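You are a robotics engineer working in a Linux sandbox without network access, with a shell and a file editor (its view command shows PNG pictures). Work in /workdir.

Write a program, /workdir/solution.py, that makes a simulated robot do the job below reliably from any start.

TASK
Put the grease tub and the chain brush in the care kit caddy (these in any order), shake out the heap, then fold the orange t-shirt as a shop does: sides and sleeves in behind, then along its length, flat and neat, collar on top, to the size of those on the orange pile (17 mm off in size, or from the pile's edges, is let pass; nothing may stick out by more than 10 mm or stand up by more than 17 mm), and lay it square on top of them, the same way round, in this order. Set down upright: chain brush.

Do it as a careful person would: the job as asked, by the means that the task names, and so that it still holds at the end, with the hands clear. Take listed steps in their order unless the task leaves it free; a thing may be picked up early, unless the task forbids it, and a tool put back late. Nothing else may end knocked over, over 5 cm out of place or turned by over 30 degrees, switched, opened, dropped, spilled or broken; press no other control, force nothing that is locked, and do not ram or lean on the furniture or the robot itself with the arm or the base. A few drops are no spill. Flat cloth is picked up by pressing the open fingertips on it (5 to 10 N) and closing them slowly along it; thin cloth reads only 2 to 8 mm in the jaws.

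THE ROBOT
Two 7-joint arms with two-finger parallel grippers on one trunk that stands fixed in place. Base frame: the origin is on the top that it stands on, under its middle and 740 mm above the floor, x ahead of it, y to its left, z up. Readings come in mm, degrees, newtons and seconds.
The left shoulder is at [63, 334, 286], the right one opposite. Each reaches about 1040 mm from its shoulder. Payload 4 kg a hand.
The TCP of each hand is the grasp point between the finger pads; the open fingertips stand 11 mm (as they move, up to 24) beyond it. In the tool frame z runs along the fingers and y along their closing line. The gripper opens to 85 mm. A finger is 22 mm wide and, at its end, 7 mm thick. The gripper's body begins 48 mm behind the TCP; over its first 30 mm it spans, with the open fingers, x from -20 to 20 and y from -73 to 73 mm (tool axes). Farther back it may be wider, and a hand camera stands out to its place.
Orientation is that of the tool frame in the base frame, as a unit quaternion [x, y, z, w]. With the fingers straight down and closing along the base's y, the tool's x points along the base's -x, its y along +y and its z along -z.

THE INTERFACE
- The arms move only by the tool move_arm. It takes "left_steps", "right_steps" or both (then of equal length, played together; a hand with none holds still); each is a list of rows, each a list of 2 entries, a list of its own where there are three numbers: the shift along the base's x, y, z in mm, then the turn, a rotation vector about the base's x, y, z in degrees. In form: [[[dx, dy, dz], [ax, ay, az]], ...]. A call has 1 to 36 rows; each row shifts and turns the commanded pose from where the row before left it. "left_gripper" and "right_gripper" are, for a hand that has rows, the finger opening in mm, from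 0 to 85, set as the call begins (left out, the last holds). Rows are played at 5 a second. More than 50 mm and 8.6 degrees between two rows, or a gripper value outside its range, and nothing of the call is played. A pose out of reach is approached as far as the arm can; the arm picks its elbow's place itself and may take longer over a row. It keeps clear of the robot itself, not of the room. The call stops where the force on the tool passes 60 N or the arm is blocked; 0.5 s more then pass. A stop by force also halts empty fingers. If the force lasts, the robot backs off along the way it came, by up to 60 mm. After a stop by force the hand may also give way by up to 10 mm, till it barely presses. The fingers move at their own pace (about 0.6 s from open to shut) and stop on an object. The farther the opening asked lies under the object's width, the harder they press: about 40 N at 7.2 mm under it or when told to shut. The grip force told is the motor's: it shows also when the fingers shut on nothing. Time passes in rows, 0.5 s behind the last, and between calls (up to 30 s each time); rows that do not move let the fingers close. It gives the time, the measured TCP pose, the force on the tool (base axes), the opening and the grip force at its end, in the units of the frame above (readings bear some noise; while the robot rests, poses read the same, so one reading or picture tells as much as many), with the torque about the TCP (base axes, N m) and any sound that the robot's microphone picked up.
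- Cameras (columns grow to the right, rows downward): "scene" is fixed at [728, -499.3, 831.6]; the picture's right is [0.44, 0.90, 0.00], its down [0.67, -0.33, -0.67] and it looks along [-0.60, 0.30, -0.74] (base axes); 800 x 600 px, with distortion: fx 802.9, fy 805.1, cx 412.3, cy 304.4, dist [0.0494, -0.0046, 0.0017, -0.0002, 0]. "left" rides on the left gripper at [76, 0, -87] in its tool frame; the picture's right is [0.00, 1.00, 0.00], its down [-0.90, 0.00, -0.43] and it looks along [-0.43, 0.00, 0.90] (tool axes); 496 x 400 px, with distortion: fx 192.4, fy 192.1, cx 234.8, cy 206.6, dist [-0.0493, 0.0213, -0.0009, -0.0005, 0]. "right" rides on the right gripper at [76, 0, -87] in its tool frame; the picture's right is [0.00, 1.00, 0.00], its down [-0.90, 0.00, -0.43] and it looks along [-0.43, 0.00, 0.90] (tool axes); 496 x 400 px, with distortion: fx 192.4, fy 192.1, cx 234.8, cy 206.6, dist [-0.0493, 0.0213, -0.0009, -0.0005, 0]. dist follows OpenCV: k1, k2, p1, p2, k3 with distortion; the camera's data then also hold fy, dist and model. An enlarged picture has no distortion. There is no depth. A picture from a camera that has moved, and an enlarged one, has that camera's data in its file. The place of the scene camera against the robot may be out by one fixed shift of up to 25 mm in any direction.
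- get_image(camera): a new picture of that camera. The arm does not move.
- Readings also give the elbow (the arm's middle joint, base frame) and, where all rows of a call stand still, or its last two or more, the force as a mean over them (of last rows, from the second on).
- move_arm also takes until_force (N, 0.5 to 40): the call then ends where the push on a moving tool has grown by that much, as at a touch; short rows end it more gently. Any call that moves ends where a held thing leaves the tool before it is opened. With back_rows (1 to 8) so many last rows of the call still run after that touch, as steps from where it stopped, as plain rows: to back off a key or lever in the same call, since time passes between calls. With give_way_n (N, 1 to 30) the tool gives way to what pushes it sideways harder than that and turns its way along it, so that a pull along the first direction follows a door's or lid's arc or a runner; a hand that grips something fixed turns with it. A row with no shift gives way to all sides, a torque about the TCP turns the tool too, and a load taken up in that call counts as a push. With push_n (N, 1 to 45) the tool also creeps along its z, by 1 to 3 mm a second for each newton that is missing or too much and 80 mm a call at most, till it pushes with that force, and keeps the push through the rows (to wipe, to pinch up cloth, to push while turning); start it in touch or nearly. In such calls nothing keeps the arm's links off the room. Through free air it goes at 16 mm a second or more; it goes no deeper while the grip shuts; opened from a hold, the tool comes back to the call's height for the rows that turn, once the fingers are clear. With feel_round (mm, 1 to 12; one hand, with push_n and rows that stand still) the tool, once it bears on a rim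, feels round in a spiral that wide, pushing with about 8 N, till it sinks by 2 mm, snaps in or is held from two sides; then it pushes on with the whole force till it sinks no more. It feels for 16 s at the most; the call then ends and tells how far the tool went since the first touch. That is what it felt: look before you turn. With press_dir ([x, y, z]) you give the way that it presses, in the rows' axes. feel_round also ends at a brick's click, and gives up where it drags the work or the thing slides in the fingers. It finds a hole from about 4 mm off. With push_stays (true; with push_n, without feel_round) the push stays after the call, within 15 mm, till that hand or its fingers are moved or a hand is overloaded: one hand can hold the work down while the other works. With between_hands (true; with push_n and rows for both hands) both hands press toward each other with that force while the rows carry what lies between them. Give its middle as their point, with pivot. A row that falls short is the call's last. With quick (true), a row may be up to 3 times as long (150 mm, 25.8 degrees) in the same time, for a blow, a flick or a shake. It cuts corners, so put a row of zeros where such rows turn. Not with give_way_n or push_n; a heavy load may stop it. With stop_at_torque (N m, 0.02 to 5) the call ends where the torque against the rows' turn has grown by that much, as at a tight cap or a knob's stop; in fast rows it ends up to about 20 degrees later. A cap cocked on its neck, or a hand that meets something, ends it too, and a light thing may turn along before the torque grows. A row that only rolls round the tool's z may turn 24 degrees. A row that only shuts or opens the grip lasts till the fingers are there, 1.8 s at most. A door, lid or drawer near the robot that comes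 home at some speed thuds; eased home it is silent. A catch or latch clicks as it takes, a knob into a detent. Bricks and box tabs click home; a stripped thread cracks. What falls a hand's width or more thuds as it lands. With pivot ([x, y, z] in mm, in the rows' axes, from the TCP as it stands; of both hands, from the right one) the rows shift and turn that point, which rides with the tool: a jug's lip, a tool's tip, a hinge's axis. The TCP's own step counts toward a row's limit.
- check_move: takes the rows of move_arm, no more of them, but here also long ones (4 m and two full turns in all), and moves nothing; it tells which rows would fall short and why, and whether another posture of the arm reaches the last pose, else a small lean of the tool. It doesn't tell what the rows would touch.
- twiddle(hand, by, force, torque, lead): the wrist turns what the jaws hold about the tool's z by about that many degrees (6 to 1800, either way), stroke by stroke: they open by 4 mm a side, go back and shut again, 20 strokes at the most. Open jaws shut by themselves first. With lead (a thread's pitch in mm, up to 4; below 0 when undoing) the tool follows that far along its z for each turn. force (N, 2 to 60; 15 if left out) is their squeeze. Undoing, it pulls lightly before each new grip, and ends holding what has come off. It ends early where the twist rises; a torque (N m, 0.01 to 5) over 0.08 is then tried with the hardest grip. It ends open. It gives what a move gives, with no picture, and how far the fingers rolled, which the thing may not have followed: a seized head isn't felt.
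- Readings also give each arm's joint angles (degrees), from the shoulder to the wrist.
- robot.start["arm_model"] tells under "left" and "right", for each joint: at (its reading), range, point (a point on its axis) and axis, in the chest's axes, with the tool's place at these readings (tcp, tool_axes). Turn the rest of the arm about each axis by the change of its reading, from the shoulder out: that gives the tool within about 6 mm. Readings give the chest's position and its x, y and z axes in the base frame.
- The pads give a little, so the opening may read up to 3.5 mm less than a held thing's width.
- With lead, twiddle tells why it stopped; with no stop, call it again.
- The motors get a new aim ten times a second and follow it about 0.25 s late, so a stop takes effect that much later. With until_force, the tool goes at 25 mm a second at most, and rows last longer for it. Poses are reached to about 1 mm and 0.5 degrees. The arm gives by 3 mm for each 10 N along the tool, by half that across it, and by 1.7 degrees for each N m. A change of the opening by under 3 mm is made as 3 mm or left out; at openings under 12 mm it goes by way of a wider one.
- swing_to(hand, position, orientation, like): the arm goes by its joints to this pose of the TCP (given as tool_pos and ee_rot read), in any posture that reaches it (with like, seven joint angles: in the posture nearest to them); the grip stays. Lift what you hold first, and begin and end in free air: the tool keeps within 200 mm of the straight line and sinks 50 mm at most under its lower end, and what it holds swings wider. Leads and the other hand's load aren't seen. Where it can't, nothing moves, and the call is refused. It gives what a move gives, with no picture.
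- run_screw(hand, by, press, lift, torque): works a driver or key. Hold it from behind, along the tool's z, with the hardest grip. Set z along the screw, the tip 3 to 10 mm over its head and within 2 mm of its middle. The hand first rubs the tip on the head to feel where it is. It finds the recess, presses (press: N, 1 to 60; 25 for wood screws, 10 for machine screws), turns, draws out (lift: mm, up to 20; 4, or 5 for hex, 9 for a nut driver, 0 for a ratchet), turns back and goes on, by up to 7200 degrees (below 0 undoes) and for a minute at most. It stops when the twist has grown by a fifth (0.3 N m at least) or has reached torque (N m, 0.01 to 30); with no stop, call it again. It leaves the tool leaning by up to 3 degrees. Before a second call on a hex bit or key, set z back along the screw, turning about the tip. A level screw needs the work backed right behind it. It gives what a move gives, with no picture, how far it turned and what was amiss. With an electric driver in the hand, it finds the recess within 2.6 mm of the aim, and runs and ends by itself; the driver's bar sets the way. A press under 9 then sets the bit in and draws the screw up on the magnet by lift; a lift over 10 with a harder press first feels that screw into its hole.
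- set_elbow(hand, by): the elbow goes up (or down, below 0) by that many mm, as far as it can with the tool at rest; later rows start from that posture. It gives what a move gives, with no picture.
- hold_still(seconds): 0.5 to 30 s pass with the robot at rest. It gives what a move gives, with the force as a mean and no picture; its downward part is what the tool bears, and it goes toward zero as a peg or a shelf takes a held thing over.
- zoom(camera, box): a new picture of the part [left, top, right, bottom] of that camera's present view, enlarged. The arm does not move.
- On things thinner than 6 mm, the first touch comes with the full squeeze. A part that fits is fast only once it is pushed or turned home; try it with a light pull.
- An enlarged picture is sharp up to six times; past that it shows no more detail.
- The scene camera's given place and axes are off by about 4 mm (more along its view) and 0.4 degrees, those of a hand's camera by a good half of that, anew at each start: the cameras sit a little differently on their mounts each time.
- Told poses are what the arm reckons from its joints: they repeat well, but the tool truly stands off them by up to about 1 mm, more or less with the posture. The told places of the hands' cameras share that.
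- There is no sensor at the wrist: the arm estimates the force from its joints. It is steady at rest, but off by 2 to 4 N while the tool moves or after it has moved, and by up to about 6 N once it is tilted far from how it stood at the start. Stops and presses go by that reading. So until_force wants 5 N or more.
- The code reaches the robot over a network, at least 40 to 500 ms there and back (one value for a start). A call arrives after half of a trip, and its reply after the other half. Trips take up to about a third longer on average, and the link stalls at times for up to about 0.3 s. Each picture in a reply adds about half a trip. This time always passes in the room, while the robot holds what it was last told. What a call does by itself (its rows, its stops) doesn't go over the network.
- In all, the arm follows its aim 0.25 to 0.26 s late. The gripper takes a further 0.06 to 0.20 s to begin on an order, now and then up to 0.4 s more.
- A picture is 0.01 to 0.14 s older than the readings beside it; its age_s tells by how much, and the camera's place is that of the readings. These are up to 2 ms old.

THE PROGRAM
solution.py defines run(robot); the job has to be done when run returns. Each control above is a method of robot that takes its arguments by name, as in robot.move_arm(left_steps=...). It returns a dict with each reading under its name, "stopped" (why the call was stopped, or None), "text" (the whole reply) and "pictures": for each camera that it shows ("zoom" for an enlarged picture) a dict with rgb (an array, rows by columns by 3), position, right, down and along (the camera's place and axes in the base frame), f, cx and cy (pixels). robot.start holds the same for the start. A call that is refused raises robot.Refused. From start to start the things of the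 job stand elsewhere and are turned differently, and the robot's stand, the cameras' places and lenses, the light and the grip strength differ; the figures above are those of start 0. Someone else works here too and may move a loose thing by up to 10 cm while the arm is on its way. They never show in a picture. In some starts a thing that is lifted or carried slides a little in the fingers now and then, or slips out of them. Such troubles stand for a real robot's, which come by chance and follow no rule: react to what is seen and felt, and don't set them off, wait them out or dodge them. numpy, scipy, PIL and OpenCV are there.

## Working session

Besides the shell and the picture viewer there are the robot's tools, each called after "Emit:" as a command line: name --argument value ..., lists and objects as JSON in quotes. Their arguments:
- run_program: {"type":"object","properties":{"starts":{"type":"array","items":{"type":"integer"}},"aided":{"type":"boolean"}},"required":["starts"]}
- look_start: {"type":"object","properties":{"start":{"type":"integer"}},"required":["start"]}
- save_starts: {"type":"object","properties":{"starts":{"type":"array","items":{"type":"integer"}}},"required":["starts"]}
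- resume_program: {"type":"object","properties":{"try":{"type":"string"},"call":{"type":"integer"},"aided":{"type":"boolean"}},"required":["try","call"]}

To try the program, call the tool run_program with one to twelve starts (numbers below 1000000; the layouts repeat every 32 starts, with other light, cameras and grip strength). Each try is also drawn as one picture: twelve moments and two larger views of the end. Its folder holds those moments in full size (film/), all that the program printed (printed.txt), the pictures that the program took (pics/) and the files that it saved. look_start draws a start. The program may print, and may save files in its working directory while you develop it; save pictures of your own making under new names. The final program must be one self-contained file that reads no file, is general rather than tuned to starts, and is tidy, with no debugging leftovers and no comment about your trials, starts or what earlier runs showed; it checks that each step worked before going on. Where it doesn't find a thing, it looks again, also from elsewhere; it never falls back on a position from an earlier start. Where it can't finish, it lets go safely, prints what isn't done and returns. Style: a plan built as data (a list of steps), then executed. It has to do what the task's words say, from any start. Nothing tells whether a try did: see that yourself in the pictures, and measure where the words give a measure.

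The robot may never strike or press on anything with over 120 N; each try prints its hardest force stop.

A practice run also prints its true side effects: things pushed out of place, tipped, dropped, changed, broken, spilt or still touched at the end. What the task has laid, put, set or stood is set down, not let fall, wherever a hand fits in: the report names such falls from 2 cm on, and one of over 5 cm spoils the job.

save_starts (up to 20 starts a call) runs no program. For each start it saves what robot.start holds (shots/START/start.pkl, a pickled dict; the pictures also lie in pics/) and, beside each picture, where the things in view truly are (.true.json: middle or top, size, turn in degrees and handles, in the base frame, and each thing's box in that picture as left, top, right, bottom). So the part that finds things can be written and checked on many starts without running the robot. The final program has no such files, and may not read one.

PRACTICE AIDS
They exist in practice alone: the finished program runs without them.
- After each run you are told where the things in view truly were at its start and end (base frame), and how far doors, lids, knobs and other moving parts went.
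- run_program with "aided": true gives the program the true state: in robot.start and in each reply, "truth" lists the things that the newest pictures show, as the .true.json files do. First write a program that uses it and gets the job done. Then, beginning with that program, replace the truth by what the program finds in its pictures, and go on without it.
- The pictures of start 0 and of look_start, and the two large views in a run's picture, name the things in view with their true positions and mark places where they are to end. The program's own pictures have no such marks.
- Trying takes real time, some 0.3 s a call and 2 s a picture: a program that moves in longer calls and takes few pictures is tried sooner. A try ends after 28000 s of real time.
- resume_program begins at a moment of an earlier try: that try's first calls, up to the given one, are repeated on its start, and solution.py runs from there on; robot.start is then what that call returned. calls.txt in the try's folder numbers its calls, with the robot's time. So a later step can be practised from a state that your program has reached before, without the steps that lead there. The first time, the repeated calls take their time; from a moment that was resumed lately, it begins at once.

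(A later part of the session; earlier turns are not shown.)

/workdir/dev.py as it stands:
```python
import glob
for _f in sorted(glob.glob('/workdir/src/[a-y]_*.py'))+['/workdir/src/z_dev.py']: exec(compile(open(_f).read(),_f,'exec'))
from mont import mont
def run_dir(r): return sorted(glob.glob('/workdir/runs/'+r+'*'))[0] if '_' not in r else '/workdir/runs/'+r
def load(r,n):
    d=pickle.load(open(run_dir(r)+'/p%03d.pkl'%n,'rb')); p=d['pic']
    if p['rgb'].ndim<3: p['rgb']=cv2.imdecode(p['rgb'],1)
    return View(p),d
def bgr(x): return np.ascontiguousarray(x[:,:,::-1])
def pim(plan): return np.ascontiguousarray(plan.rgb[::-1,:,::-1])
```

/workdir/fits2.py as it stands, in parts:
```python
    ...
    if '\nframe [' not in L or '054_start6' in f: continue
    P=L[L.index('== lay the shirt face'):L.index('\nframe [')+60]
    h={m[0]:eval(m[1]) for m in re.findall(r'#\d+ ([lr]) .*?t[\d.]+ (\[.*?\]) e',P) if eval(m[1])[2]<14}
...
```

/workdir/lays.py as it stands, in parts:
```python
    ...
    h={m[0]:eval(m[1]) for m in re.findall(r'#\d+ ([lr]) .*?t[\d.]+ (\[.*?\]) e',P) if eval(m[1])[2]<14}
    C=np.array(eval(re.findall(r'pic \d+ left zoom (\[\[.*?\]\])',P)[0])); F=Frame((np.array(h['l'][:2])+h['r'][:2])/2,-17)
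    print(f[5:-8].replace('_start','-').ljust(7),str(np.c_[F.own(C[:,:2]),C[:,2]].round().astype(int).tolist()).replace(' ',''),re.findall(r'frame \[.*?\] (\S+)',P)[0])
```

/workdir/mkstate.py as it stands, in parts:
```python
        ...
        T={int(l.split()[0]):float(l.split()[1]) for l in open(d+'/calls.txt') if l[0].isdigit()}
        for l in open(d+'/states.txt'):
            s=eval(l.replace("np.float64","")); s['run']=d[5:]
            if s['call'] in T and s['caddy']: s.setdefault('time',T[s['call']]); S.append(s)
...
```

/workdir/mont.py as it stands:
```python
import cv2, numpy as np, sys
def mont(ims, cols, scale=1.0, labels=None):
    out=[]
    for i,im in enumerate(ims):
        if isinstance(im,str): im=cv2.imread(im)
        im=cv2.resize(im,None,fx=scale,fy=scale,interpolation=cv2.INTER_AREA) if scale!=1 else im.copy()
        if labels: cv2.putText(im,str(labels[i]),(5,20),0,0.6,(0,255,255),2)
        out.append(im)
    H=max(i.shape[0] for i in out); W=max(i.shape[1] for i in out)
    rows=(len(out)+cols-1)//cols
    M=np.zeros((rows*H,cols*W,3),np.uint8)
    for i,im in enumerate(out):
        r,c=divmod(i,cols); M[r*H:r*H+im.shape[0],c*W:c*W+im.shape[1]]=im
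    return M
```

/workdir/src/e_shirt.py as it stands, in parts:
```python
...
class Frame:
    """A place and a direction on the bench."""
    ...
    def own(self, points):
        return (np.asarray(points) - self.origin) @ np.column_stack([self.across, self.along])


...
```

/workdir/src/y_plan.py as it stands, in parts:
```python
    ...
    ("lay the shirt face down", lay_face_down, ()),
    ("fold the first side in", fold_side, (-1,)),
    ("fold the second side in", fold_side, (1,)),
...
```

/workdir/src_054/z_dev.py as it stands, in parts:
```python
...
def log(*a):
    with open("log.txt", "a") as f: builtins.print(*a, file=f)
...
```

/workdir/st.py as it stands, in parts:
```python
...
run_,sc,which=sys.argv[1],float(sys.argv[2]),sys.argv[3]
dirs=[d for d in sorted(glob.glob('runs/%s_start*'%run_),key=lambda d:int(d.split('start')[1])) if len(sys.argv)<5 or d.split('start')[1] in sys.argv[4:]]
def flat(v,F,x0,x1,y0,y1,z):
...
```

Emit:
run_program --starts '[1,5,6,7,10,11,15,19,22,24,25,26]' --aided true

```text
start 1: the program ran to its end; ended at 472 s after 248 calls; force stops 0; side effects: none; picture: runs/055_start1/film.png
truly, at the start (base frame, mm): grease tub middle [354.0, -359.0, 19.0], turned -55.0 degrees; care kit caddy top [375.0, -542.0, 4.0], turned -45.0 degrees; chain brush middle [296.0, -424.0, 18.0], turned -60.0 degrees; orange t-shirt middle [402.0, -88.0, 22.0], its own corners (two of the hem, then the upper outer ends) [[354.0, -59.0, 3.0], [409.0, -89.0, 2.0], [368.0, -150.0, 1.0], [473.0, 12.0, 2.0]], the middle of its top edge [457.0, -107.0, 2.0], 22% lying open; care kit caddy middle [405.0, -511.0, 11.0], turned -45.0 degrees; oil bottle middle [391.0, -320.0, 44.0], turned -45.0 degrees; bottle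 cap middle [248.0, -463.0, 10.0], turned -45.0 degrees; wash bottle middle [435.0, -276.0, 49.0], turned -45.0 degrees; bottle cap middle [214.0, -497.0, 10.0], turned -45.0 degrees; yellow polishing cloth middle [588.0, -296.0, 16.0], its own corners [[612.0, -311.0, 1.0], [546.0, -372.0, 1.0], [654.0, -355.0, 48.0], [689.0, -218.0, 1.0]], 27% lying open
truly, at the end (base frame, mm): grease tub middle [422.0, -533.0, 23.0], turned -55.0 degrees; care kit caddy top [375.0, -542.0, 4.0], turned -45.0 degrees; chain brush middle [341.0, -539.0, 22.0], turned -61.0 degrees; orange t-shirt middle [-198.0, 53.0, 74.0], its own corners (two of the hem, then the upper outer ends) [[-152.0, 143.0, 71.0], [-136.0, 88.0, 71.0], [-212.0, 98.0, 73.0], [-159.0, 31.0, 81.0]], the middle of its top edge [-130.0, 124.0, 67.0], 26% lying open; folded orange t-shirt middle [-186.0, 81.0, 52.0], turned -54.0 degrees; folded orange t-shirt middle [-172.0, 82.0, 31.0], turned -52.0 degrees; folded orange t-shirt middle [-180.0, 81.0, 10.0], turned -55.0 degrees; wash bottle middle [435.0, -276.0, 49.0], turned -45.0 degrees; oil bottle middle [391.0, -320.0, 44.0], turned -45.0 degrees

start 5: the program ran to its end; ended at 396 s after 217 calls; force stops 0; side effects: none; picture: runs/055_start5/film.png
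truly, at the start (base frame, mm): grease tub middle [275.0, -295.0, 19.0], turned -45.0 degrees; care kit caddy top [304.0, -471.0, 4.0], turned -45.0 degrees; chain brush middle [236.0, -365.0, 18.0], turned -43.0 degrees; orange t-shirt middle [350.0, 29.0, 22.0], its own corners (two of the hem, then the upper outer ends) [[310.0, 68.0, 3.0], [357.0, 27.0, 2.0], [304.0, -24.0, 1.0], [442.0, 111.0, 1.0]], the middle of its top edge [400.0, -1.0, 2.0], 22% lying open; care kit caddy middle [335.0, -440.0, 11.0], turned -45.0 degrees; wash bottle middle [364.0, -206.0, 49.0], turned -45.0 degrees; oil bottle middle [320.0, -250.0, 44.0], turned -45.0 degrees; bottle cap middle [178.0, -392.0, 10.0], turned -45.0 degrees; yellow polishing cloth middle [517.0, -225.0, 16.0], its own corners [[541.0, -240.0, 1.0], [476.0, -301.0, 1.0], [583.0, -285.0, 48.0], [618.0, -147.0, 1.0]], 27% lying open; bottle cap middle [144.0, -426.0, 10.0], turned -45.0 degrees
truly, at the end (base frame, mm): grease tub middle [353.0, -465.0, 23.0], turned -45.0 degrees; care kit caddy top [304.0, -471.0, 4.0], turned -45.0 degrees; chain brush middle [269.0, -470.0, 22.0], turned -44.0 degrees; orange t-shirt middle [-213.0, 107.0, 76.0], its own corners (two of the hem, then the upper outer ends) [[-170.0, 164.0, 74.0], [-163.0, 136.0, 70.0], [-232.0, 156.0, 72.0], [-155.0, 97.0, 83.0]], the middle of its top edge [-138.0, 197.0, 64.0], 25% lying open; folded orange t-shirt middle [-205.0, 113.0, 52.0], turned -43.0 degrees; folded orange t-shirt middle [-197.0, 123.0, 31.0], turned -42.0 degrees; folded orange t-shirt middle [-204.0, 120.0, 10.0], turned -44.0 degrees; wash bottle middle [364.0, -206.0, 49.0], turned -45.0 degrees; oil bottle middle [324.0, -255.0, 44.0], turned -45.0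 degrees
TROUBLE put the chain brush in the caddy the chain brush is not in the jaws

start 6: the program ran to its end; ended at 408 s after 200 calls; force stops 0; side effects: club tee is still touched; picture: runs/055_start6/film.png
truly, at the start (base frame, mm): grease tub middle [278.0, -289.0, 19.0], turned -22.0 degrees; care kit caddy top [304.0, -471.0, 4.0], turned -45.0 degrees; chain brush middle [235.0, -355.0, 18.0], turned -61.0 degrees; orange t-shirt middle [308.0, -2.0, 22.0], its own corners (two of the hem, then the upper outer ends) [[259.0, 24.0, 3.0], [315.0, -2.0, 2.0], [279.0, -66.0, 1.0], [373.0, 103.0, 2.0]], the middle of its top edge [364.0, -17.0, 2.0], 22% lying open; yellow polishing cloth middle [517.0, -226.0, 16.0], its own corners [[541.0, -240.0, 1.0], [475.0, -301.0, 1.0], [583.0, -285.0, 48.0], [618.0, -148.0, 1.0]], 27% lying open; wash bottle middle [364.0, -206.0, 49.0], turned -45.0 degrees; care kit caddy middle [334.0, -441.0, 11.0], turned -45.0 degrees; oil bottle middle [320.0, -250.0, 44.0], turned -45.0 degrees; bottle cap middle [177.0, -392.0, 10.0], turned -45.0 degrees; bottle cap middle [144.0, -426.0, 10.0], turned -45.0 degrees
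truly, at the end (base frame, mm): grease tub middle [353.0, -468.0, 23.0], turned -22.0 degrees; care kit caddy top [304.0, -471.0, 4.0], turned -45.0 degrees; chain brush middle [271.0, -473.0, 22.0], turned -61.0 degrees; orange t-shirt middle [-171.0, 208.0, 75.0], its own corners (two of the hem, then the upper outer ends) [[-127.0, 299.0, 68.0], [-124.0, 280.0, 72.0], [-190.0, 261.0, 71.0], [-116.0, 166.0, 68.0]], the middle of its top edge [-98.0, 287.0, 68.0], 25% lying open; folded orange t-shirt middle [-161.0, 223.0, 52.0], turned -35.0 degrees; folded orange t-shirt middle [-157.0, 235.0, 31.0], turned -34.0 degrees; folded orange t-shirt middle [-164.0, 233.0, 10.0], turned -36.0 degrees; wash bottle middle [364.0, -206.0, 49.0], turned -45.0 degrees; oil bottle middle [320.0, -250.0, 44.0], turned -45.0 degrees
TROUBLE pat the shirt flat a pose was out of reach

start 7: the program ran to its end; ended at 409 s after 213 calls; force stops 0; side effects: none; picture: runs/055_start7/film.png
truly, at the start (base frame, mm): grease tub middle [277.0, -294.0, 19.0], turned -50.0 degrees; care kit caddy top [304.0, -471.0, 4.0], turned -45.0 degrees; chain brush middle [234.0, -350.0, 18.0], turned -46.0 degrees; orange t-shirt middle [399.0, -14.0, 22.0], its own corners (two of the hem, then the upper outer ends) [[343.0, -14.0, 3.0], [405.0, -11.0, 2.0], [403.0, -84.0, 1.0], [407.0, 109.0, 2.0]], the middle of its top edge [455.0, -1.0, 2.0], 22% lying open; care kit caddy middle [335.0, -440.0, 11.0], turned -45.0 degrees; wash bottle middle [364.0, -206.0, 49.0], turned -45.0 degrees; yellow polishing cloth middle [517.0, -225.0, 16.0], its own corners [[541.0, -240.0, 1.0], [476.0, -301.0, 1.0], [583.0, -285.0, 48.0], [618.0, -147.0, 1.0]], 27%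 lying open; oil bottle middle [320.0, -250.0, 44.0], turned -45.0 degrees; bottle cap middle [178.0, -392.0, 10.0], turned -45.0 degrees; bottle cap middle [144.0, -426.0, 10.0], turned -45.0 degrees
truly, at the end (base frame, mm): grease tub middle [351.0, -462.0, 23.0], turned -51.0 degrees; care kit caddy top [304.0, -471.0, 4.0], turned -45.0 degrees; chain brush middle [266.0, -468.0, 22.0], turned -46.0 degrees; orange t-shirt middle [-241.0, 136.0, 75.0], its own corners (two of the hem, then the upper outer ends) [[-167.0, 190.0, 74.0], [-161.0, 176.0, 76.0], [-231.0, 162.0, 71.0], [-237.0, 113.0, 83.0]], the middle of its top edge [-153.0, 181.0, 80.0], 27% lying open; folded orange t-shirt middle [-223.0, 143.0, 52.0], turned -58.0 degrees; folded orange t-shirt middle [-210.0, 142.0, 31.0], turned -57.0 degrees; folded orange t-shirt middle [-219.0, 144.0, 10.0], turned -60.0 degrees; wash bottle middle [364.0, -206.0, 49.0], turned -45.0 degrees; oil bottle middle [320.0, -250.0, 44.0], turned -45.0 degrees

start 10: the program ran to its end; ended at 232 s after 106 calls; force stops 0; side effects: club tee is still touched; picture: runs/055_start10/film.png
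truly, at the start (base frame, mm): grease tub middle [361.0, -369.0, 19.0], turned -28.0 degrees; care kit caddy top [375.0, -542.0, 4.0], turned -45.0 degrees; chain brush middle [288.0, -403.0, 18.0], turned -48.0 degrees; orange t-shirt middle [384.0, -83.0, 22.0], its own corners (two of the hem, then the upper outer ends) [[332.0, -63.0, 3.0], [391.0, -82.0, 2.0], [362.0, -150.0, 1.0], [436.0, 28.0, 2.0]], the middle of its top edge [441.0, -92.0, 2.0], 22% lying open; care kit caddy middle [405.0, -511.0, 11.0], turned -45.0 degrees; wash bottle middle [435.0, -276.0, 49.0], turned -45.0 degrees; bottle cap middle [248.0, -463.0, 10.0], turned -45.0 degrees; bottle cap middle [214.0, -497.0, 10.0], turned -45.0 degrees; oil bottle middle [391.0, -320.0, 44.0], turned -45.0 degrees; yellow polishing cloth middle [588.0, -296.0, 16.0], its own corners [[612.0, -311.0, 1.0], [546.0, -372.0, 1.0], [654.0, -355.0, 48.0], [689.0, -218.0, 1.0]], 27% lying open
truly, at the end (base frame, mm): grease tub middle [422.0, -532.0, 23.0], turned -28.0 degrees; care kit caddy top [375.0, -542.0, 4.0], turned -45.0 degrees; chain brush middle [337.0, -538.0, 22.0], turned -46.0 degrees; orange t-shirt middle [343.0, -111.0, 14.0], its own corners (two of the hem, then the upper outer ends) [[373.0, -181.0, 28.0], [410.0, -171.0, 8.0], [324.0, -141.0, 11.0], [384.0, -109.0, 14.0]], the middle of its top edge [427.0, -204.0, 2.0], 28% lying open; oil bottle middle [391.0, -320.0, 44.0], turned -45.0 degrees; wash bottle middle [435.0, -276.0, 49.0], turned -45.0 degrees; yellow polishing cloth middle [588.0, -296.0, 16.0], its own corners [[612.0, -311.0, 1.0], [546.0, -372.0, 1.0], [654.0, -355.0, 48.0], [689.0, -218.0, 1.0]], 27% lying open; bottle cap middle [248.0, -463.0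, 10.0], turned -45.0 degrees; care kit caddy middle [405.0, -511.0, 11.0], turned -45.0 degrees; bottle cap middle [214.0, -497.0, 10.0], turned -45.0 degrees
TROUBLE fold the shirt along its length a pose was out of reach

start 11: the program ran to its end; ended at 443 s after 210 calls; force stops 0; side effects: club tee is still touched; picture: runs/055_start11/film.png
truly, at the start (base frame, mm): grease tub middle [276.0, -302.0, 19.0], turned -38.0 degrees; care kit caddy top [304.0, -471.0, 4.0], turned -45.0 degrees; chain brush middle [229.0, -352.0, 18.0], turned -41.0 degrees; orange t-shirt middle [322.0, 13.0, 22.0], its own corners (two of the hem, then the upper outer ends) [[267.0, 25.0, 3.0], [329.0, 16.0, 2.0], [311.0, -56.0, 1.0], [356.0, 132.0, 2.0]], the middle of its top edge [380.0, 14.0, 2.0], 22% lying open; wash bottle middle [364.0, -206.0, 49.0], turned -45.0 degrees; oil bottle middle [320.0, -250.0, 44.0], turned -45.0 degrees; care kit caddy middle [335.0, -440.0, 11.0], turned -45.0 degrees; yellow polishing cloth middle [517.0, -225.0, 16.0], its own corners [[541.0, -240.0, 1.0], [476.0, -301.0, 1.0], [583.0, -285.0, 48.0], [618.0, -147.0, 1.0]], 27% lying open; bottle cap middle [178.0, -392.0, 10.0], turned -45.0 degrees; bottle cap middle [144.0, -426.0, 10.0], turned -45.0 degrees
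truly, at the end (base frame, mm): grease tub middle [354.0, -461.0, 23.0], turned -38.0 degrees; care kit caddy top [304.0, -471.0, 4.0], turned -45.0 degrees; chain brush middle [270.0, -468.0, 22.0], turned -40.0 degrees; orange t-shirt middle [-185.0, 210.0, 76.0], its own corners (two of the hem, then the upper outer ends) [[-105.0, 263.0, 76.0], [-108.0, 218.0, 68.0], [-191.0, 253.0, 76.0], [-129.0, 189.0, 87.0]], the middle of its top edge [-123.0, 248.0, 94.0], 24% lying open; folded orange t-shirt middle [-174.0, 209.0, 52.0], turned -59.0 degrees; folded orange t-shirt middle [-161.0, 208.0, 31.0], turned -58.0 degrees; folded orange t-shirt middle [-171.0, 210.0, 10.0], turned -61.0 degrees; wash bottle middle [364.0, -206.0, 49.0], turned -45.0 degrees; oil bottle middle [320.0, -250.0, 44.0], turned -45.0 degrees
TROUBLE put the chain brush in the caddy the chain brush is not in the jaws
TROUBLE pat the shirt flat a pose was out of reach

start 15: the program ran to its end; ended at 448 s after 258 calls; force stops 0; side effects: none; picture: runs/055_start15/film.png
truly, at the start (base frame, mm): grease tub middle [285.0, -312.0, 19.0], turned -43.0 degrees; care kit caddy top [304.0, -471.0, 4.0], turned -45.0 degrees; chain brush middle [217.0, -343.0, 18.0], turned -52.0 degrees; orange t-shirt middle [369.0, 2.0, 22.0], its own corners (two of the hem, then the upper outer ends) [[317.0, 21.0, 3.0], [376.0, 3.0, 2.0], [348.0, -65.0, 1.0], [419.0, 114.0, 1.0]], the middle of its top edge [426.0, -6.0, 2.0], 22% lying open; wash bottle middle [364.0, -206.0, 49.0], turned -45.0 degrees; yellow polishing cloth middle [517.0, -225.0, 16.0], its own corners [[541.0, -240.0, 1.0], [476.0, -301.0, 1.0], [583.0, -285.0, 48.0], [618.0, -147.0, 1.0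]], 27% lying open; oil bottle middle [320.0, -250.0, 44.0], turned -45.0 degrees; care kit caddy middle [335.0, -440.0, 11.0], turned -45.0 degrees; bottle cap middle [178.0, -392.0, 10.0], turned -45.0 degrees; bottle cap middle [144.0, -426.0, 10.0], turned -45.0 degrees
truly, at the end (base frame, mm): grease tub middle [356.0, -464.0, 23.0], turned -43.0 degrees; care kit caddy top [304.0, -471.0, 4.0], turned -45.0 degrees; chain brush middle [269.0, -470.0, 22.0], turned -52.0 degrees; orange t-shirt middle [-258.0, 173.0, 78.0], its own corners (two of the hem, then the upper outer ends) [[-211.0, 222.0, 76.0], [-180.0, 203.0, 71.0], [-278.0, 217.0, 78.0], [-197.0, 171.0, 84.0]], the middle of its top edge [-173.0, 243.0, 65.0], 22% lying open; folded orange t-shirt middle [-235.0, 190.0, 52.0], turned -44.0 degrees; folded orange t-shirt middle [-225.0, 199.0, 31.0], turned -43.0 degrees; folded orange t-shirt middle [-234.0, 195.0, 10.0], turned -46.0 degrees; wash bottle middle [364.0, -206.0, 49.0], turned -45.0 degrees; oil bottle middle [320.0, -253.0, 44.0], turned -45.0 degrees

start 19: the program ran to its end; ended at 451 s after 244 calls; force stops 0; side effects: none; picture: runs/055_start19/film.png
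truly, at the start (base frame, mm): grease tub middle [277.0, -288.0, 19.0], turned -160.0 degrees; care kit caddy top [304.0, -471.0, 4.0], turned -45.0 degrees; chain brush middle [233.0, -349.0, 18.0], turned -53.0 degrees; orange t-shirt middle [389.0, -5.0, 22.0], its own corners (two of the hem, then the upper outer ends) [[333.0, 2.0, 3.0], [395.0, -2.0, 2.0], [384.0, -75.0, 1.0], [411.0, 116.0, 2.0]], the middle of its top edge [446.0, 2.0, 2.0], 22% lying open; care kit caddy middle [334.0, -441.0, 11.0], turned -45.0 degrees; yellow polishing cloth middle [517.0, -226.0, 16.0], its own corners [[541.0, -240.0, 1.0], [475.0, -301.0, 1.0], [583.0, -285.0, 48.0], [618.0, -148.0, 1.0]], 27% lying open; wash bottle middle [364.0, -206.0, 49.0], turned -45.0 degrees; oil bottle middle [320.0, -250.0, 44.0], turned -45.0 degrees; bottle cap middle [177.0, -392.0, 10.0], turned -45.0 degrees; bottle cap middle [144.0, -426.0, 10.0], turned -45.0 degrees
truly, at the end (base frame, mm): grease tub middle [351.0, -463.0, 23.0], turned -160.0 degrees; care kit caddy top [304.0, -471.0, 4.0], turned -45.0 degrees; chain brush middle [269.0, -469.0, 22.0], turned -54.0 degrees; orange t-shirt middle [-171.0, 144.0, 75.0], its own corners (two of the hem, then the upper outer ends) [[-191.0, 242.0, 66.0], [-137.0, 240.0, 84.0], [-198.0, 178.0, 78.0], [-150.0, 128.0, 88.0]], the middle of its top edge [-80.0, 135.0, 66.0], 30% lying open; folded orange t-shirt middle [-187.0, 194.0, 52.0], turned -32.0 degrees; folded orange t-shirt middle [-182.0, 205.0, 31.0], turned -31.0 degrees; folded orange t-shirt middle [-190.0, 204.0, 10.0], turned -33.0 degrees; wash bottle middle [364.0, -206.0, 49.0], turned -45.0 degrees; oil bottle middle [320.0, -250.0, 44.0], turned -45.0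 degrees

start 22: the program ran to its end; ended at 430 s after 247 calls; force stops 0; side effects: none; picture: runs/055_start22/film.png
truly, at the start (base frame, mm): grease tub middle [285.0, -296.0, 19.0], turned -42.0 degrees; care kit caddy top [304.0, -471.0, 4.0], turned -45.0 degrees; chain brush middle [216.0, -325.0, 18.0], turned -42.0 degrees; orange t-shirt middle [311.0, -17.0, 22.0], its own corners (two of the hem, then the upper outer ends) [[258.0, 0.0, 3.0], [318.0, -16.0, 2.0], [294.0, -85.0, 1.0], [356.0, 97.0, 2.0]], the middle of its top edge [369.0, -22.0, 2.0], 22% lying open; care kit caddy middle [335.0, -440.0, 11.0], turned -45.0 degrees; wash bottle middle [364.0, -206.0, 49.0], turned -45.0 degrees; yellow polishing cloth middle [517.0, -225.0, 16.0], its own corners [[541.0, -240.0, 1.0], [476.0, -301.0, 1.0], [583.0, -285.0, 48.0], [618.0, -147.0, 1.0]], 27% lying open; oil bottle middle [320.0, -250.0, 44.0], turned -45.0 degrees; bottle cap middle [178.0, -392.0, 10.0], turned -45.0 degrees; bottle cap middle [144.0, -426.0, 10.0], turned -45.0 degrees
truly, at the end (base frame, mm): grease tub middle [354.0, -462.0, 23.0], turned -42.0 degrees; care kit caddy top [304.0, -471.0, 4.0], turned -45.0 degrees; chain brush middle [270.0, -469.0, 22.0], turned -45.0 degrees; orange t-shirt middle [-227.0, 195.0, 77.0], its own corners (two of the hem, then the upper outer ends) [[-135.0, 274.0, 67.0], [-116.0, 204.0, 66.0], [-229.0, 236.0, 72.0], [-197.0, 171.0, 80.0]], the middle of its top edge [-148.0, 127.0, 61.0], 27% lying open; folded orange t-shirt middle [-199.0, 230.0, 52.0], turned -67.0 degrees; folded orange t-shirt middle [-190.0, 231.0, 31.0], turned -66.0 degrees; folded orange t-shirt middle [-200.0,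 235.0, 10.0], turned -69.0 degrees; wash bottle middle [364.0, -206.0, 49.0], turned -45.0 degrees; oil bottle middle [320.0, -250.0, 44.0], turned -45.0 degrees

start 24: the program ran to its end; ended at 440 s after 235 calls; force stops 0; side effects: none; picture: runs/055_start24/film.png
truly, at the start (base frame, mm): grease tub middle [282.0, -292.0, 19.0], turned -41.0 degrees; care kit caddy top [304.0, -471.0, 4.0], turned -45.0 degrees; chain brush middle [242.0, -362.0, 18.0], turned -52.0 degrees; orange t-shirt middle [308.0, 20.0, 22.0], its own corners (two of the hem, then the upper outer ends) [[256.0, 42.0, 3.0], [315.0, 21.0, 2.0], [284.0, -46.0, 1.0], [362.0, 130.0, 2.0]], the middle of its top edge [365.0, 10.0, 2.0], 22% lying open; care kit caddy middle [334.0, -441.0, 11.0], turned -45.0 degrees; wash bottle middle [364.0, -206.0, 49.0], turned -45.0 degrees; yellow polishing cloth middle [517.0, -226.0, 16.0], its own corners [[541.0, -240.0, 1.0], [475.0, -301.0, 1.0], [583.0, -285.0, 48.0], [618.0, -148.0, 1.0]], 27% lying open; oil bottle middle [320.0, -250.0, 44.0], turned -45.0 degrees; bottle cap middle [177.0, -392.0, 10.0], turned -45.0 degrees
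truly, at the end (base frame, mm): grease tub middle [355.0, -464.0, 23.0], turned -41.0 degrees; care kit caddy top [304.0, -471.0, 4.0], turned -45.0 degrees; chain brush middle [272.0, -472.0, 22.0], turned -52.0 degrees; orange t-shirt middle [-197.0, 176.0, 76.0], its own corners (two of the hem, then the upper outer ends) [[-123.0, 226.0, 70.0], [-123.0, 198.0, 77.0], [-215.0, 195.0, 77.0], [-169.0, 133.0, 83.0]], the middle of its top edge [-92.0, 202.0, 67.0], 26% lying open; folded orange t-shirt middle [-177.0, 184.0, 52.0], turned -62.0 degrees; folded orange t-shirt middle [-166.0, 184.0, 31.0], turned -61.0 degrees; folded orange t-shirt middle [-176.0, 187.0, 10.0], turned -64.0 degrees; wash bottle middle [364.0, -206.0, 49.0], turned -45.0 degrees; oil bottle middle [320.0, -250.0, 44.0], turned -45.0 degrees

start 25: the program ran to its end; ended at 455 s after 211 calls; force stops 0; side effects: none; picture: runs/055_start25/film.png
truly, at the start (base frame, mm): grease tub middle [275.0, -300.0, 19.0], turned -50.0 degrees; care kit caddy top [304.0, -471.0, 4.0], turned -45.0 degrees; chain brush middle [226.0, -348.0, 18.0], turned -34.0 degrees; orange t-shirt middle [346.0, 0.0, 22.0], its own corners (two of the hem, then the upper outer ends) [[290.0, 4.0, 3.0], [352.0, 3.0, 2.0], [344.0, -70.0, 1.0], [363.0, 122.0, 2.0]], the middle of its top edge [403.0, 9.0, 2.0], 22% lying open; care kit caddy middle [335.0, -440.0, 11.0], turned -45.0 degrees; wash bottle middle [364.0, -206.0, 49.0], turned -45.0 degrees; oil bottle middle [320.0, -250.0, 44.0], turned -45.0 degrees; bottle cap middle [178.0, -392.0, 10.0], turned -45.0 degrees; yellow polishing cloth middle [517.0, -225.0, 16.0], its own corners [[541.0, -240.0, 1.0],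 [476.0, -301.0, 1.0], [583.0, -285.0, 48.0], [618.0, -147.0, 1.0]], 27% lying open; bottle cap middle [144.0, -426.0, 10.0], turned -45.0 degrees
truly, at the end (base frame, mm): grease tub middle [352.0, -462.0, 23.0], turned -53.0 degrees; care kit caddy top [304.0, -471.0, 4.0], turned -45.0 degrees; chain brush middle [268.0, -469.0, 22.0], turned -36.0 degrees; orange t-shirt middle [-246.0, 173.0, 74.0], its own corners (two of the hem, then the upper outer ends) [[-194.0, 239.0, 67.0], [-176.0, 215.0, 80.0], [-279.0, 196.0, 73.0], [-205.0, 145.0, 79.0]], the middle of its top edge [-155.0, 256.0, 64.0], 26% lying open; folded orange t-shirt middle [-238.0, 184.0, 52.0], turned -45.0 degrees; folded orange t-shirt middle [-228.0, 193.0, 31.0], turned -44.0 degrees; folded orange t-shirt middle [-237.0, 189.0, 10.0], turned -46.0 degrees; wash bottle middle [364.0, -206.0, 49.0], turned -45.0 degrees; oil bottle middle [320.0, -250.0, 44.0], turned -45.0 degrees

start 26: the program ran to its end; ended at 440 s after 258 calls; force stops 0; side effects: none; picture: runs/055_start26/film.png
truly, at the start (base frame, mm): grease tub middle [277.0, -307.0, 19.0], turned -50.0 degrees; care kit caddy top [304.0, -471.0, 4.0], turned -45.0 degrees; chain brush middle [218.0, -354.0, 18.0], turned -44.0 degrees; orange t-shirt middle [308.0, 1.0, 22.0], its own corners (two of the hem, then the upper outer ends) [[255.0, 18.0, 3.0], [314.0, 2.0, 2.0], [289.0, -67.0, 1.0], [354.0, 114.0, 2.0]], the middle of its top edge [365.0, -5.0, 2.0], 22% lying open; care kit caddy middle [334.0, -441.0, 11.0], turned -45.0 degrees; oil bottle middle [320.0, -250.0, 44.0], turned -45.0 degrees; wash bottle middle [364.0, -206.0, 49.0], turned -45.0 degrees; yellow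 polishing cloth middle [517.0, -226.0, 16.0], its own corners [[541.0, -240.0, 1.0], [475.0, -301.0, 1.0], [583.0, -285.0, 48.0], [618.0, -148.0, 1.0]], 27% lying open; bottle cap middle [177.0, -392.0, 10.0], turned -45.0 degrees; bottle cap middle [144.0, -426.0, 10.0], turned -45.0 degrees
truly, at the end (base frame, mm): grease tub middle [354.0, -466.0, 23.0], turned -50.0 degrees; care kit caddy top [304.0, -471.0, 4.0], turned -45.0 degrees; chain brush middle [270.0, -470.0, 22.0], turned -46.0 degrees; orange t-shirt middle [-247.0, 141.0, 78.0], its own corners (two of the hem, then the upper outer ends) [[-234.0, 240.0, 64.0], [-259.0, 147.0, 64.0], [-267.0, 178.0, 86.0], [-195.0, 182.0, 79.0]], the middle of its top edge [-225.0, 236.0, 68.0], 24% lying open; folded orange t-shirt middle [-232.0, 161.0, 52.0], turned -18.0 degrees; folded orange t-shirt middle [-224.0, 166.0, 31.0], turned -17.0 degrees; folded orange t-shirt middle [-231.0, 162.0, 10.0], turned -20.0 degrees; wash bottle middle [364.0, -206.0, 49.0], turned -45.0 degrees; oil bottle middle [320.0, -250.0, 44.0], turned -45.0 degrees
```

```bash
cd /workdir && for d in runs/055_*; do echo "${d:9} $(grep -h -E '^(shoulders|thin|hangs|pinch missed|material)' $d/log.txt | tr -d ' ' | sed 's/\.0//g' | tr '\n' ' ' | cut -c1-230)"; done; python3 st.py 055 2 acdef | cut -c1-150
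```

```text
start1 material[230.-101.] material[230.-111.] shoulders[-101.90.]top18edge-12L239inner-72 thinpinch5.36.4 hangs141reach158 
start10 material[230.-105.] material[230-125] 
start11 material[217.-90.] material[230.-118.] shoulders[-89.87.]top-6edge-18L229inner-68 hangs158reach166 
start15 material[204.-91.] pinchmissed['left'] material[230-125] shoulders[-77.89.]top25edge7L235inner-72 thinpinch8.25.1 hangs141reach154 
start19 material[230-125] material[230.-107.] shoulders[-112.77.]top-12edge-26L221inner-55 thinpinch4.46.8 hangs194reach157 
start22 material[230-125] material[218.-125.] shoulders[-109.62.]top-6edge-13L222inner-55 hangs240reach172 
start24 material[230.-118.] material[230-125] shoulders[-108.79.]top2edge-10L233inner-72 hangs167reach166 
start25 material[230-125] material[230-125] shoulders[-87.84.]top4edge-7L236inner-72 hangs227reach169 
start26 material[203.-79.] material[230.-113.] shoulders[-90.81.]top18edge8L230inner-70 thinpinch8.45.5 hangs196reach151 
start5 material[222.-98.] material[230.-118.] shoulders[-86.87.]top32edge16L237inner-72 hangs129reach170 
start6 material[230.-109.] material[230.-111.] shoulders[-80.90.]top-7edge-17L233inner-72 hangs161reach166 
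start7 material[230.-117.] material[230.-124.] shoulders[-108.76.]top-18edge-27L217inner-55 thinpinch7.74.8 hangs134reach153 
055_start1 32 top 60.0 h50,95,99 [35. 50. 57.] corners+neck [[-119, -76], [-56, 83], [103, 57], [41, -137], [4, 59]]
055_start1 50 top 36.0 h50,95,99 [28. 35. 36.] corners+neck [[-121, -83], [-48, 90], [103, 55], [40, -139], [2, 71]]
055_start5 35 top 45.0 h50,95,99 [26. 36. 38.] corners+neck [[-81, -99], [-75, 94], [83, 96], [84, -98], [7, 108]]
055_start5 41 top 35.0 h50,95,99 [22. 27. 29.] corners+neck [[-81, -102], [-77, 96], [84, 98], [82, -101], [8, 107]]
055_start6 32 top 44.0 h50,95,99 [24. 32. 32.] corners+neck [[-82, -98], [-76, 86], [87, 78], [80, -116], [-16, 91]]
055_start7 32 top 44.0 h50,95,99 [23. 36. 40.] corners+neck [[-66, 92], [84, 99], [97, -107], [-90, -89], [-5, 80]]
055_start7 38 top 35.0 h50,95,99 [20. 28. 29.] corners+neck [[-66, 92], [84, 99], [96, -109], [-91, -92], [-5, 80]]
055_start11 35 top 50.0 h50,95,99 [28. 41. 44.] corners+neck [[-83, 80], [89, 105], [95, -88], [-69, -87], [7, 64]]
055_start15 32 top 56.0 h50,95,99 [32. 52. 53.] corners+neck [[-74, -85], [-73, 60], [68, 78], [81, -122], [-11, 81]]
055_start15 50 top 42.0 h50,95,99 [28. 36. 38.] corners+neck [[-80, -87], [-77, 74], [71, 78], [81, -126], [-8, 81]]
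055_start19 32 top 56.0 h50,95,99 [26. 48. 51.] corners+neck [[-118, -64], [-89, 84], [90, 86], [42, -118], [-86, 22]]
055_start19 50 top 41.0 h50,95,99 [20. 34. 36.] corners+neck [[-126, -90], [-103, 73], [83, 86], [52, -107], [-122, 7]]
055_start22 32 top 75.0 h50,95,99 [34. 60. 60.] corners+neck [[-88, 84], [77, 97], [49, -99], [-78, -79], [-68, 45]]
055_start22 50 top 41.0 h50,95,99 [20. 34. 36.] corners+neck [[-110, 66], [88, 86], [62, -103], [-94, -104], [-115, 7]]
055_start24 32 top 46.0 h50,95,99 [28. 41. 42.] corners+neck [[-94, 69], [85, 90], [97, -106], [-88, -97], [-22, 84]]
055_start24 50 top 34.0 h50,95,99 [23. 30. 32.] corners+neck [[-95, 68], [85, 91], [98, -106], [-87, -100], [-24, 84]]
055_start25 33 top 39.0 h50,95,99 [26. 34. 36.] corners+neck [[-96, -100], [-74, 96], [74, 100], [89, -103], [-10, 109]]
055_start25 39 top 31.0 h50,95,99 [23. 28. 29.] corners+neck [[-95, -103], [-78, 98], [70, 100], [90, -105], [-8, 110]]
055_start26 32 top 52.0 h50,95,99 [24. 44. 47.] corners+neck [[-89, -63], [-53, 92], [68, 104], [72, -106], [9, 90]]
055_start26 50 top 41.0 h50,95,99 [23. 35. 36.] corners+neck [[-87, -75], [-61, 87], [79, 83], [72, -117], [17, 73]]
```

View /workdir/v/a.png

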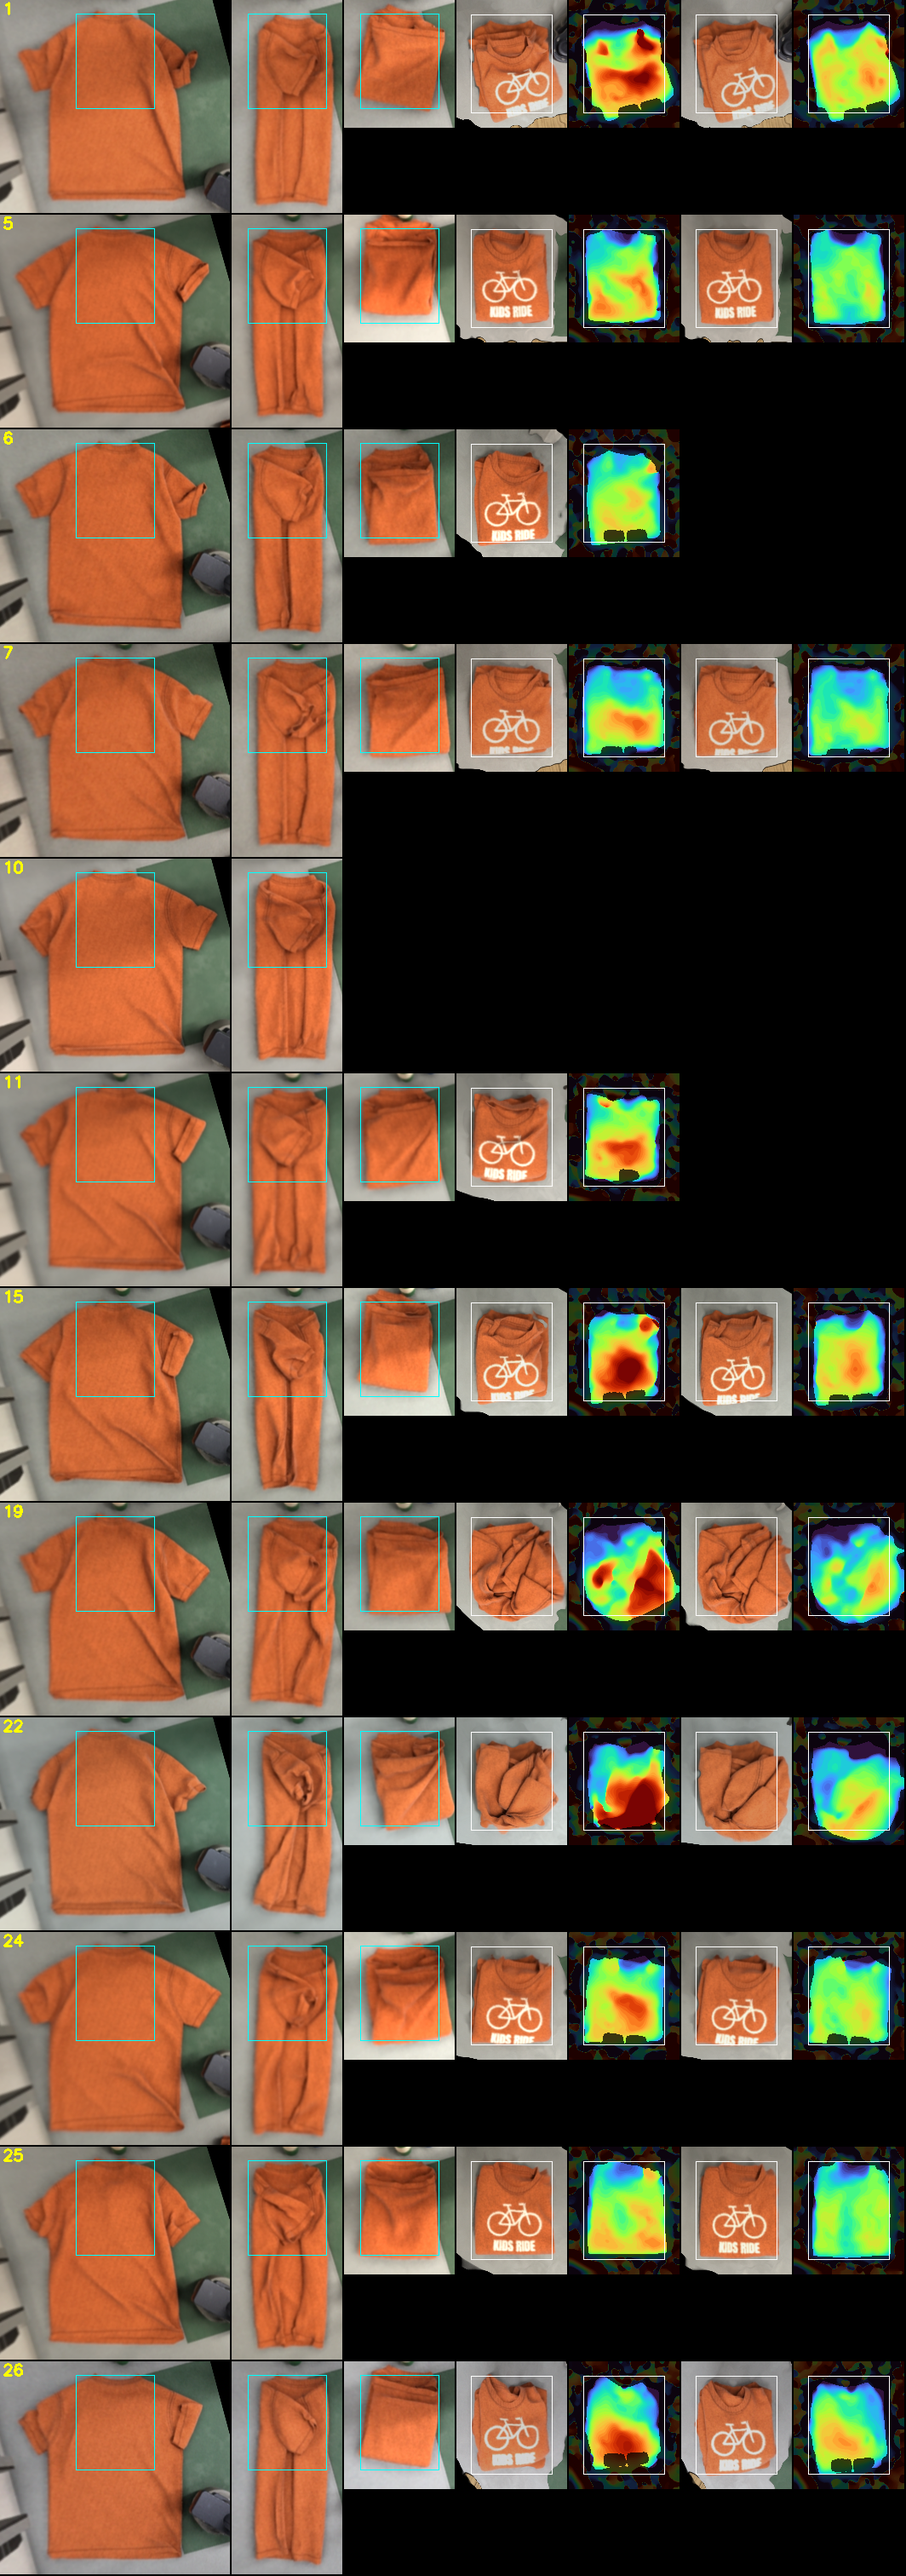

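```bash
cd /workdir && cat > tr.py <<'E'
"tr.py RUN: true neck and hem corners in the shirt's first frame at each look"
from dev import *
import sys,re
for d in sorted(glob.glob('runs/%s_start*'%sys.argv[1]),key=lambda d:int(d.split('start')[1])):
    L=open(d+'/log.txt').read(); S={s['name']:s for s in [eval(l.replace('np.float64','')) for l in open(d+'/states.txt')]}
    if 'fold the first side in' not in S: continue
    F=Frame(*S['fold the first side in']['shirt']); P=L[L.index('== lay the shirt face'):]; P=P[:P.find('== lay the shirt on')]
    out=[]
    for m in re.findall(r'pic \d+ left zoom (\[\[.*?\]\])',P):
        C=F.own(np.array(eval(m))[:,:2]).round().astype(int); out.append('n%d,%d h%d,%d %d,%d'%(*C[4],*C[0],*C[1]))
    print(d[9:].ljust(8),' | '.join(o.ljust(28) for o in out))
E
python3 tr.py 055; python3 - <<'E'
from dev import *
for t in load('055_start5',45)[1]['truth']:
    if 'orange' in t['name']: print(t)
E
```

```text
start1   n2,-3 h-162,-430 145,-429    | n-2,-7 h-11,-429 134,-434    | n-18,-13 h-13,-434 18,-435   | n-16,8 h-33,-30 24,-43       | n-16,8 h-33,-30 24,-43      
start5   n2,-1 h-163,-415 133,-418    | n-1,1 h-8,-413 125,-421      | n-5,-4 h-7,-419 16,-417      | n-4,22 h-5,-27 25,-33        | n-4,22 h-5,-27 25,-33       
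start6   n-7,-5 h-151,-437 143,-416   | n-8,-10 h-4,-437 132,-424    | n-8,-13 h-1,-441 7,-432      | n10,-14 h-11,-54 11,-53      | n10,-14 h-11,-54 11,-53     
start7   n-2,-2 h-167,-421 145,-423   | n-7,-6 h-19,-424 139,-432    | n-25,-12 h-28,-430 7,-431    | n-14,-17 h-31,-49 3,-48      | n-14,-17 h-31,-49 3,-48     
start10  n5,-3 h-161,-419 144,-422    | n-2,-5 h-12,-414 142,-420    | n-12,-9 h-13,-416 13,-426   
start11  n-6,-3 h-162,-421 157,-423   | n-11,-7 h-9,-425 153,-426    | n-15,-9 h-14,-422 33,-423    | n-2,-4 h-14,-50 33,-62       | n-2,-4 h-14,-50 33,-62      
start15  n4,-6 h-149,-421 145,-418    | n12,-5 h-7,-422 145,-422     | n3,-13 h-1,-423 32,-423      | n4,17 h6,-45 39,-22          | n4,17 h6,-45 39,-22         
start19  n5,0 h-163,-419 147,-421     | n0,-3 h-19,-421 139,-425     | n-25,-8 h-12,-426 19,-425    | n0,-10 h-33,-59 6,-44        | n0,-10 h-33,-59 6,-44       
start22  n16,-7 h-156,-423 143,-427   | n14,-9 h-10,-429 147,-425    | n-5,-10 h-15,-426 44,-412    | n10,-8 h-32,-41 34,-57       | n10,-8 h-32,-41 34,-57      
start24  n-1,-8 h-160,-425 151,-438   | n-9,-15 h-13,-427 143,-440   | n-24,-13 h-9,-427 21,-436    | n5,-7 h-37,-48 9,-46         | n5,-7 h-37,-48 9,-46        
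start25  n4,-5 h-166,-421 154,-429    | n4,-7 h-19,-421 150,-433     | n-1,-11 h-22,-422 12,-429    | n-1,-1 h-17,-55 10,-51       | n-1,-1 h-17,-55 10,-51      
start26  n0,-8 h-152,-429 151,-425    | n-8,1 h-20,-431 142,-417     | n-25,-5 h-15,-437 7,-422     | n-19,14 h-35,-32 -7,-17      | n-19,14 h-35,-32 -7,-17     
{'name': 'orange t-shirt', 'centre': [-213.0, 107.0, 76.0], 'corners': [[-215.0, -17.0, 74.0], [-83.0, 131.0, 74.0], [-200.0, 242.0, 82.0], [-334.0, 95.0, 84.0]], 'top_z': 97.0, 'own_corners': [[-170.0, 164.0, 74.0], [-163.0, 136.0, 70.0], [-232.0, 156.0, 72.0], [-155.0, 97.0, 83.0]], 'lies_open': 0.25, 'neck': [-138.0, 197.0, 64.0]}
{'name': 'folded orange t-shirt', 'centre': [-205.0, 113.0, 52.0], 'size': [189.0, 229.0, 21.0], 'yaw': -43.0, 'tilt': 0, 'foot_top_z': [42.0, 62.0]}
{'name': 'folded orange t-shirt', 'centre': [-197.0, 123.0, 31.0], 'size': [189.0, 229.0, 21.0], 'yaw': -42.0, 'tilt': 0, 'foot_top_z': [18.0, 43.0]}
{'name': 'folded orange t-shirt', 'centre': [-204.0, 120.0, 10.0], 'size': [189.0, 229.0, 21.0], 'yaw': -44.0, 'tilt': 0, 'foot_top_z': [-2.0, 22.0]}
```

```bash
cd /workdir && python3 tr.py 054 | cut -c1-165; python3 tr.py 053 | cut -c1-135; python3 st.py 055 1.1 bcd 5 24 19
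```

```text
start6   n-43,3 h-142,-411 139,-385   | n-29,-17 h-132,-405 151,-379
start10  n27,8 h-134,-410 180,-415    | n14,-6 h-154,-389 161,-395  
start11  n17,18 h-145,-401 167,-402   | n3,-2 h-152,-400 159,-398    | n12,11 h-37,-396 147,-401   
start12  n24,5 h-164,-400 141,-419    | n4,-1 h-161,-400 146,-404    | n4,4 h-27,-402 130,-408      | n-12,3 h-21,-404 18,-412     | n2,20 h-50,-41 26,-55        | n
start15  n-27,15 h-181,-406 132,-399  | n-1,-8 h-158,-398 152,-399   | n-6,0 h-9,-406 160,-395      | n-21,6 h-17,-407 36,-385     | n-3,22 h-21,-40 28,-36       | n
start19  n0,17 h-164,-396 137,-397    | n-4,-1 h-157,-387 143,-386   | n-8,12 h-17,-393 136,-388    | n-27,15 h-27,-395 20,-386    | n-22,28 h-41,-56 21,-62      | n
start21  n14,7 h-156,-399 150,-406    | n3,-7 h-154,-400 150,-403    | n-11,8 h-10,-399 135,-401    | n-17,11 h-11,-402 14,-404    | n2,23 h-21,-65 23,-60        | n
start23  n-5,5 h-166,-404 140,-374    | n-3,-5 h-164,-404 141,-376   | n-13,-3 h-23,-404 127,-406   | n-19,-7 h-26,-408 7,-405     | n1,-5 h-31,-74 8,-81         | n
start0   n9,-1 h-160,-413 152,-425    | n6,-2 h-35,-415 138,-431     | n6,-4 h-33,-417 17,-431      | n15,5 h-30,-57 30,-45        | n1
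start1   n3,-13 h-159,-418 144,-414   | n-4,-2 h-15,-417 139,-421    | n-8,-6 h-3,-420 36,-425      | n2,3 h-20,-78 28,-75         | n2
start2   n-1,-7 h-158,-418 138,-420   | n-13,-7 h-38,-423 128,-423   | n-4,-7 h-28,-424 22,-427     | n6,-3 h-29,-65 22,-60        | n6
start3   n-5,-6 h-159,-429 145,-418   | n-17,-6 h-34,-428 145,-419   | n-10,-12 h-6,-431 39,-425    | n3,-19 h-25,-56 26,-47       | n3
start4   n-2,-9 h-149,-430 164,-416   | n-9,-11 h-33,-434 148,-430   | n2,-12 h-20,-434 15,-430     | n6,-6 h-32,-76 33,-53        | n6
start8   n-3,-3 h-157,-433 158,-436   | n-6,-8 h-32,-430 147,-441    | n-12,-13 h-17,-435 55,-434   | n-3,-21 h-35,-76 45,-51      | n-
start9   n-26,2 h-151,-427 154,-397   | n-25,2 h-31,-432 140,-410    | n-15,-1 h-12,-434 35,-415    | n-7,5 h-4,-59 47,-66         | n-
start13  n14,-9 h-145,-423 145,-420   | n11,-14 h-23,-422 139,-434   | n5,-22 h-14,-432 33,-431    
start14  n-8,-1 h-161,-389 142,-408   | n-13,-3 h-41,-390 135,-416   | n-17,-9 h-30,-400 29,-414    | n-6,6 h-26,-69 15,-81        | n-
start16  n-3,-6 h-164,-408 141,-411   | n-12,-1 h-44,-414 132,-411   | n-4,3 h-34,-416 34,-416      | n8,2 h-28,-57 71,-95         | n8
start18  n-1,-11 h-156,-423 149,-412  | n-15,-14 h-29,-426 136,-420  | n-15,-11 h-13,-426 30,-423   | n-4,-3 h-42,-53 30,-48       | n-
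start20  n6,-5 h-161,-425 123,-424    | n-1,-8 h-31,-428 111,-433    | n-12,-11 h-14,-429 30,-427   | n-6,-12 h-39,-52 18,-53      | n-
```

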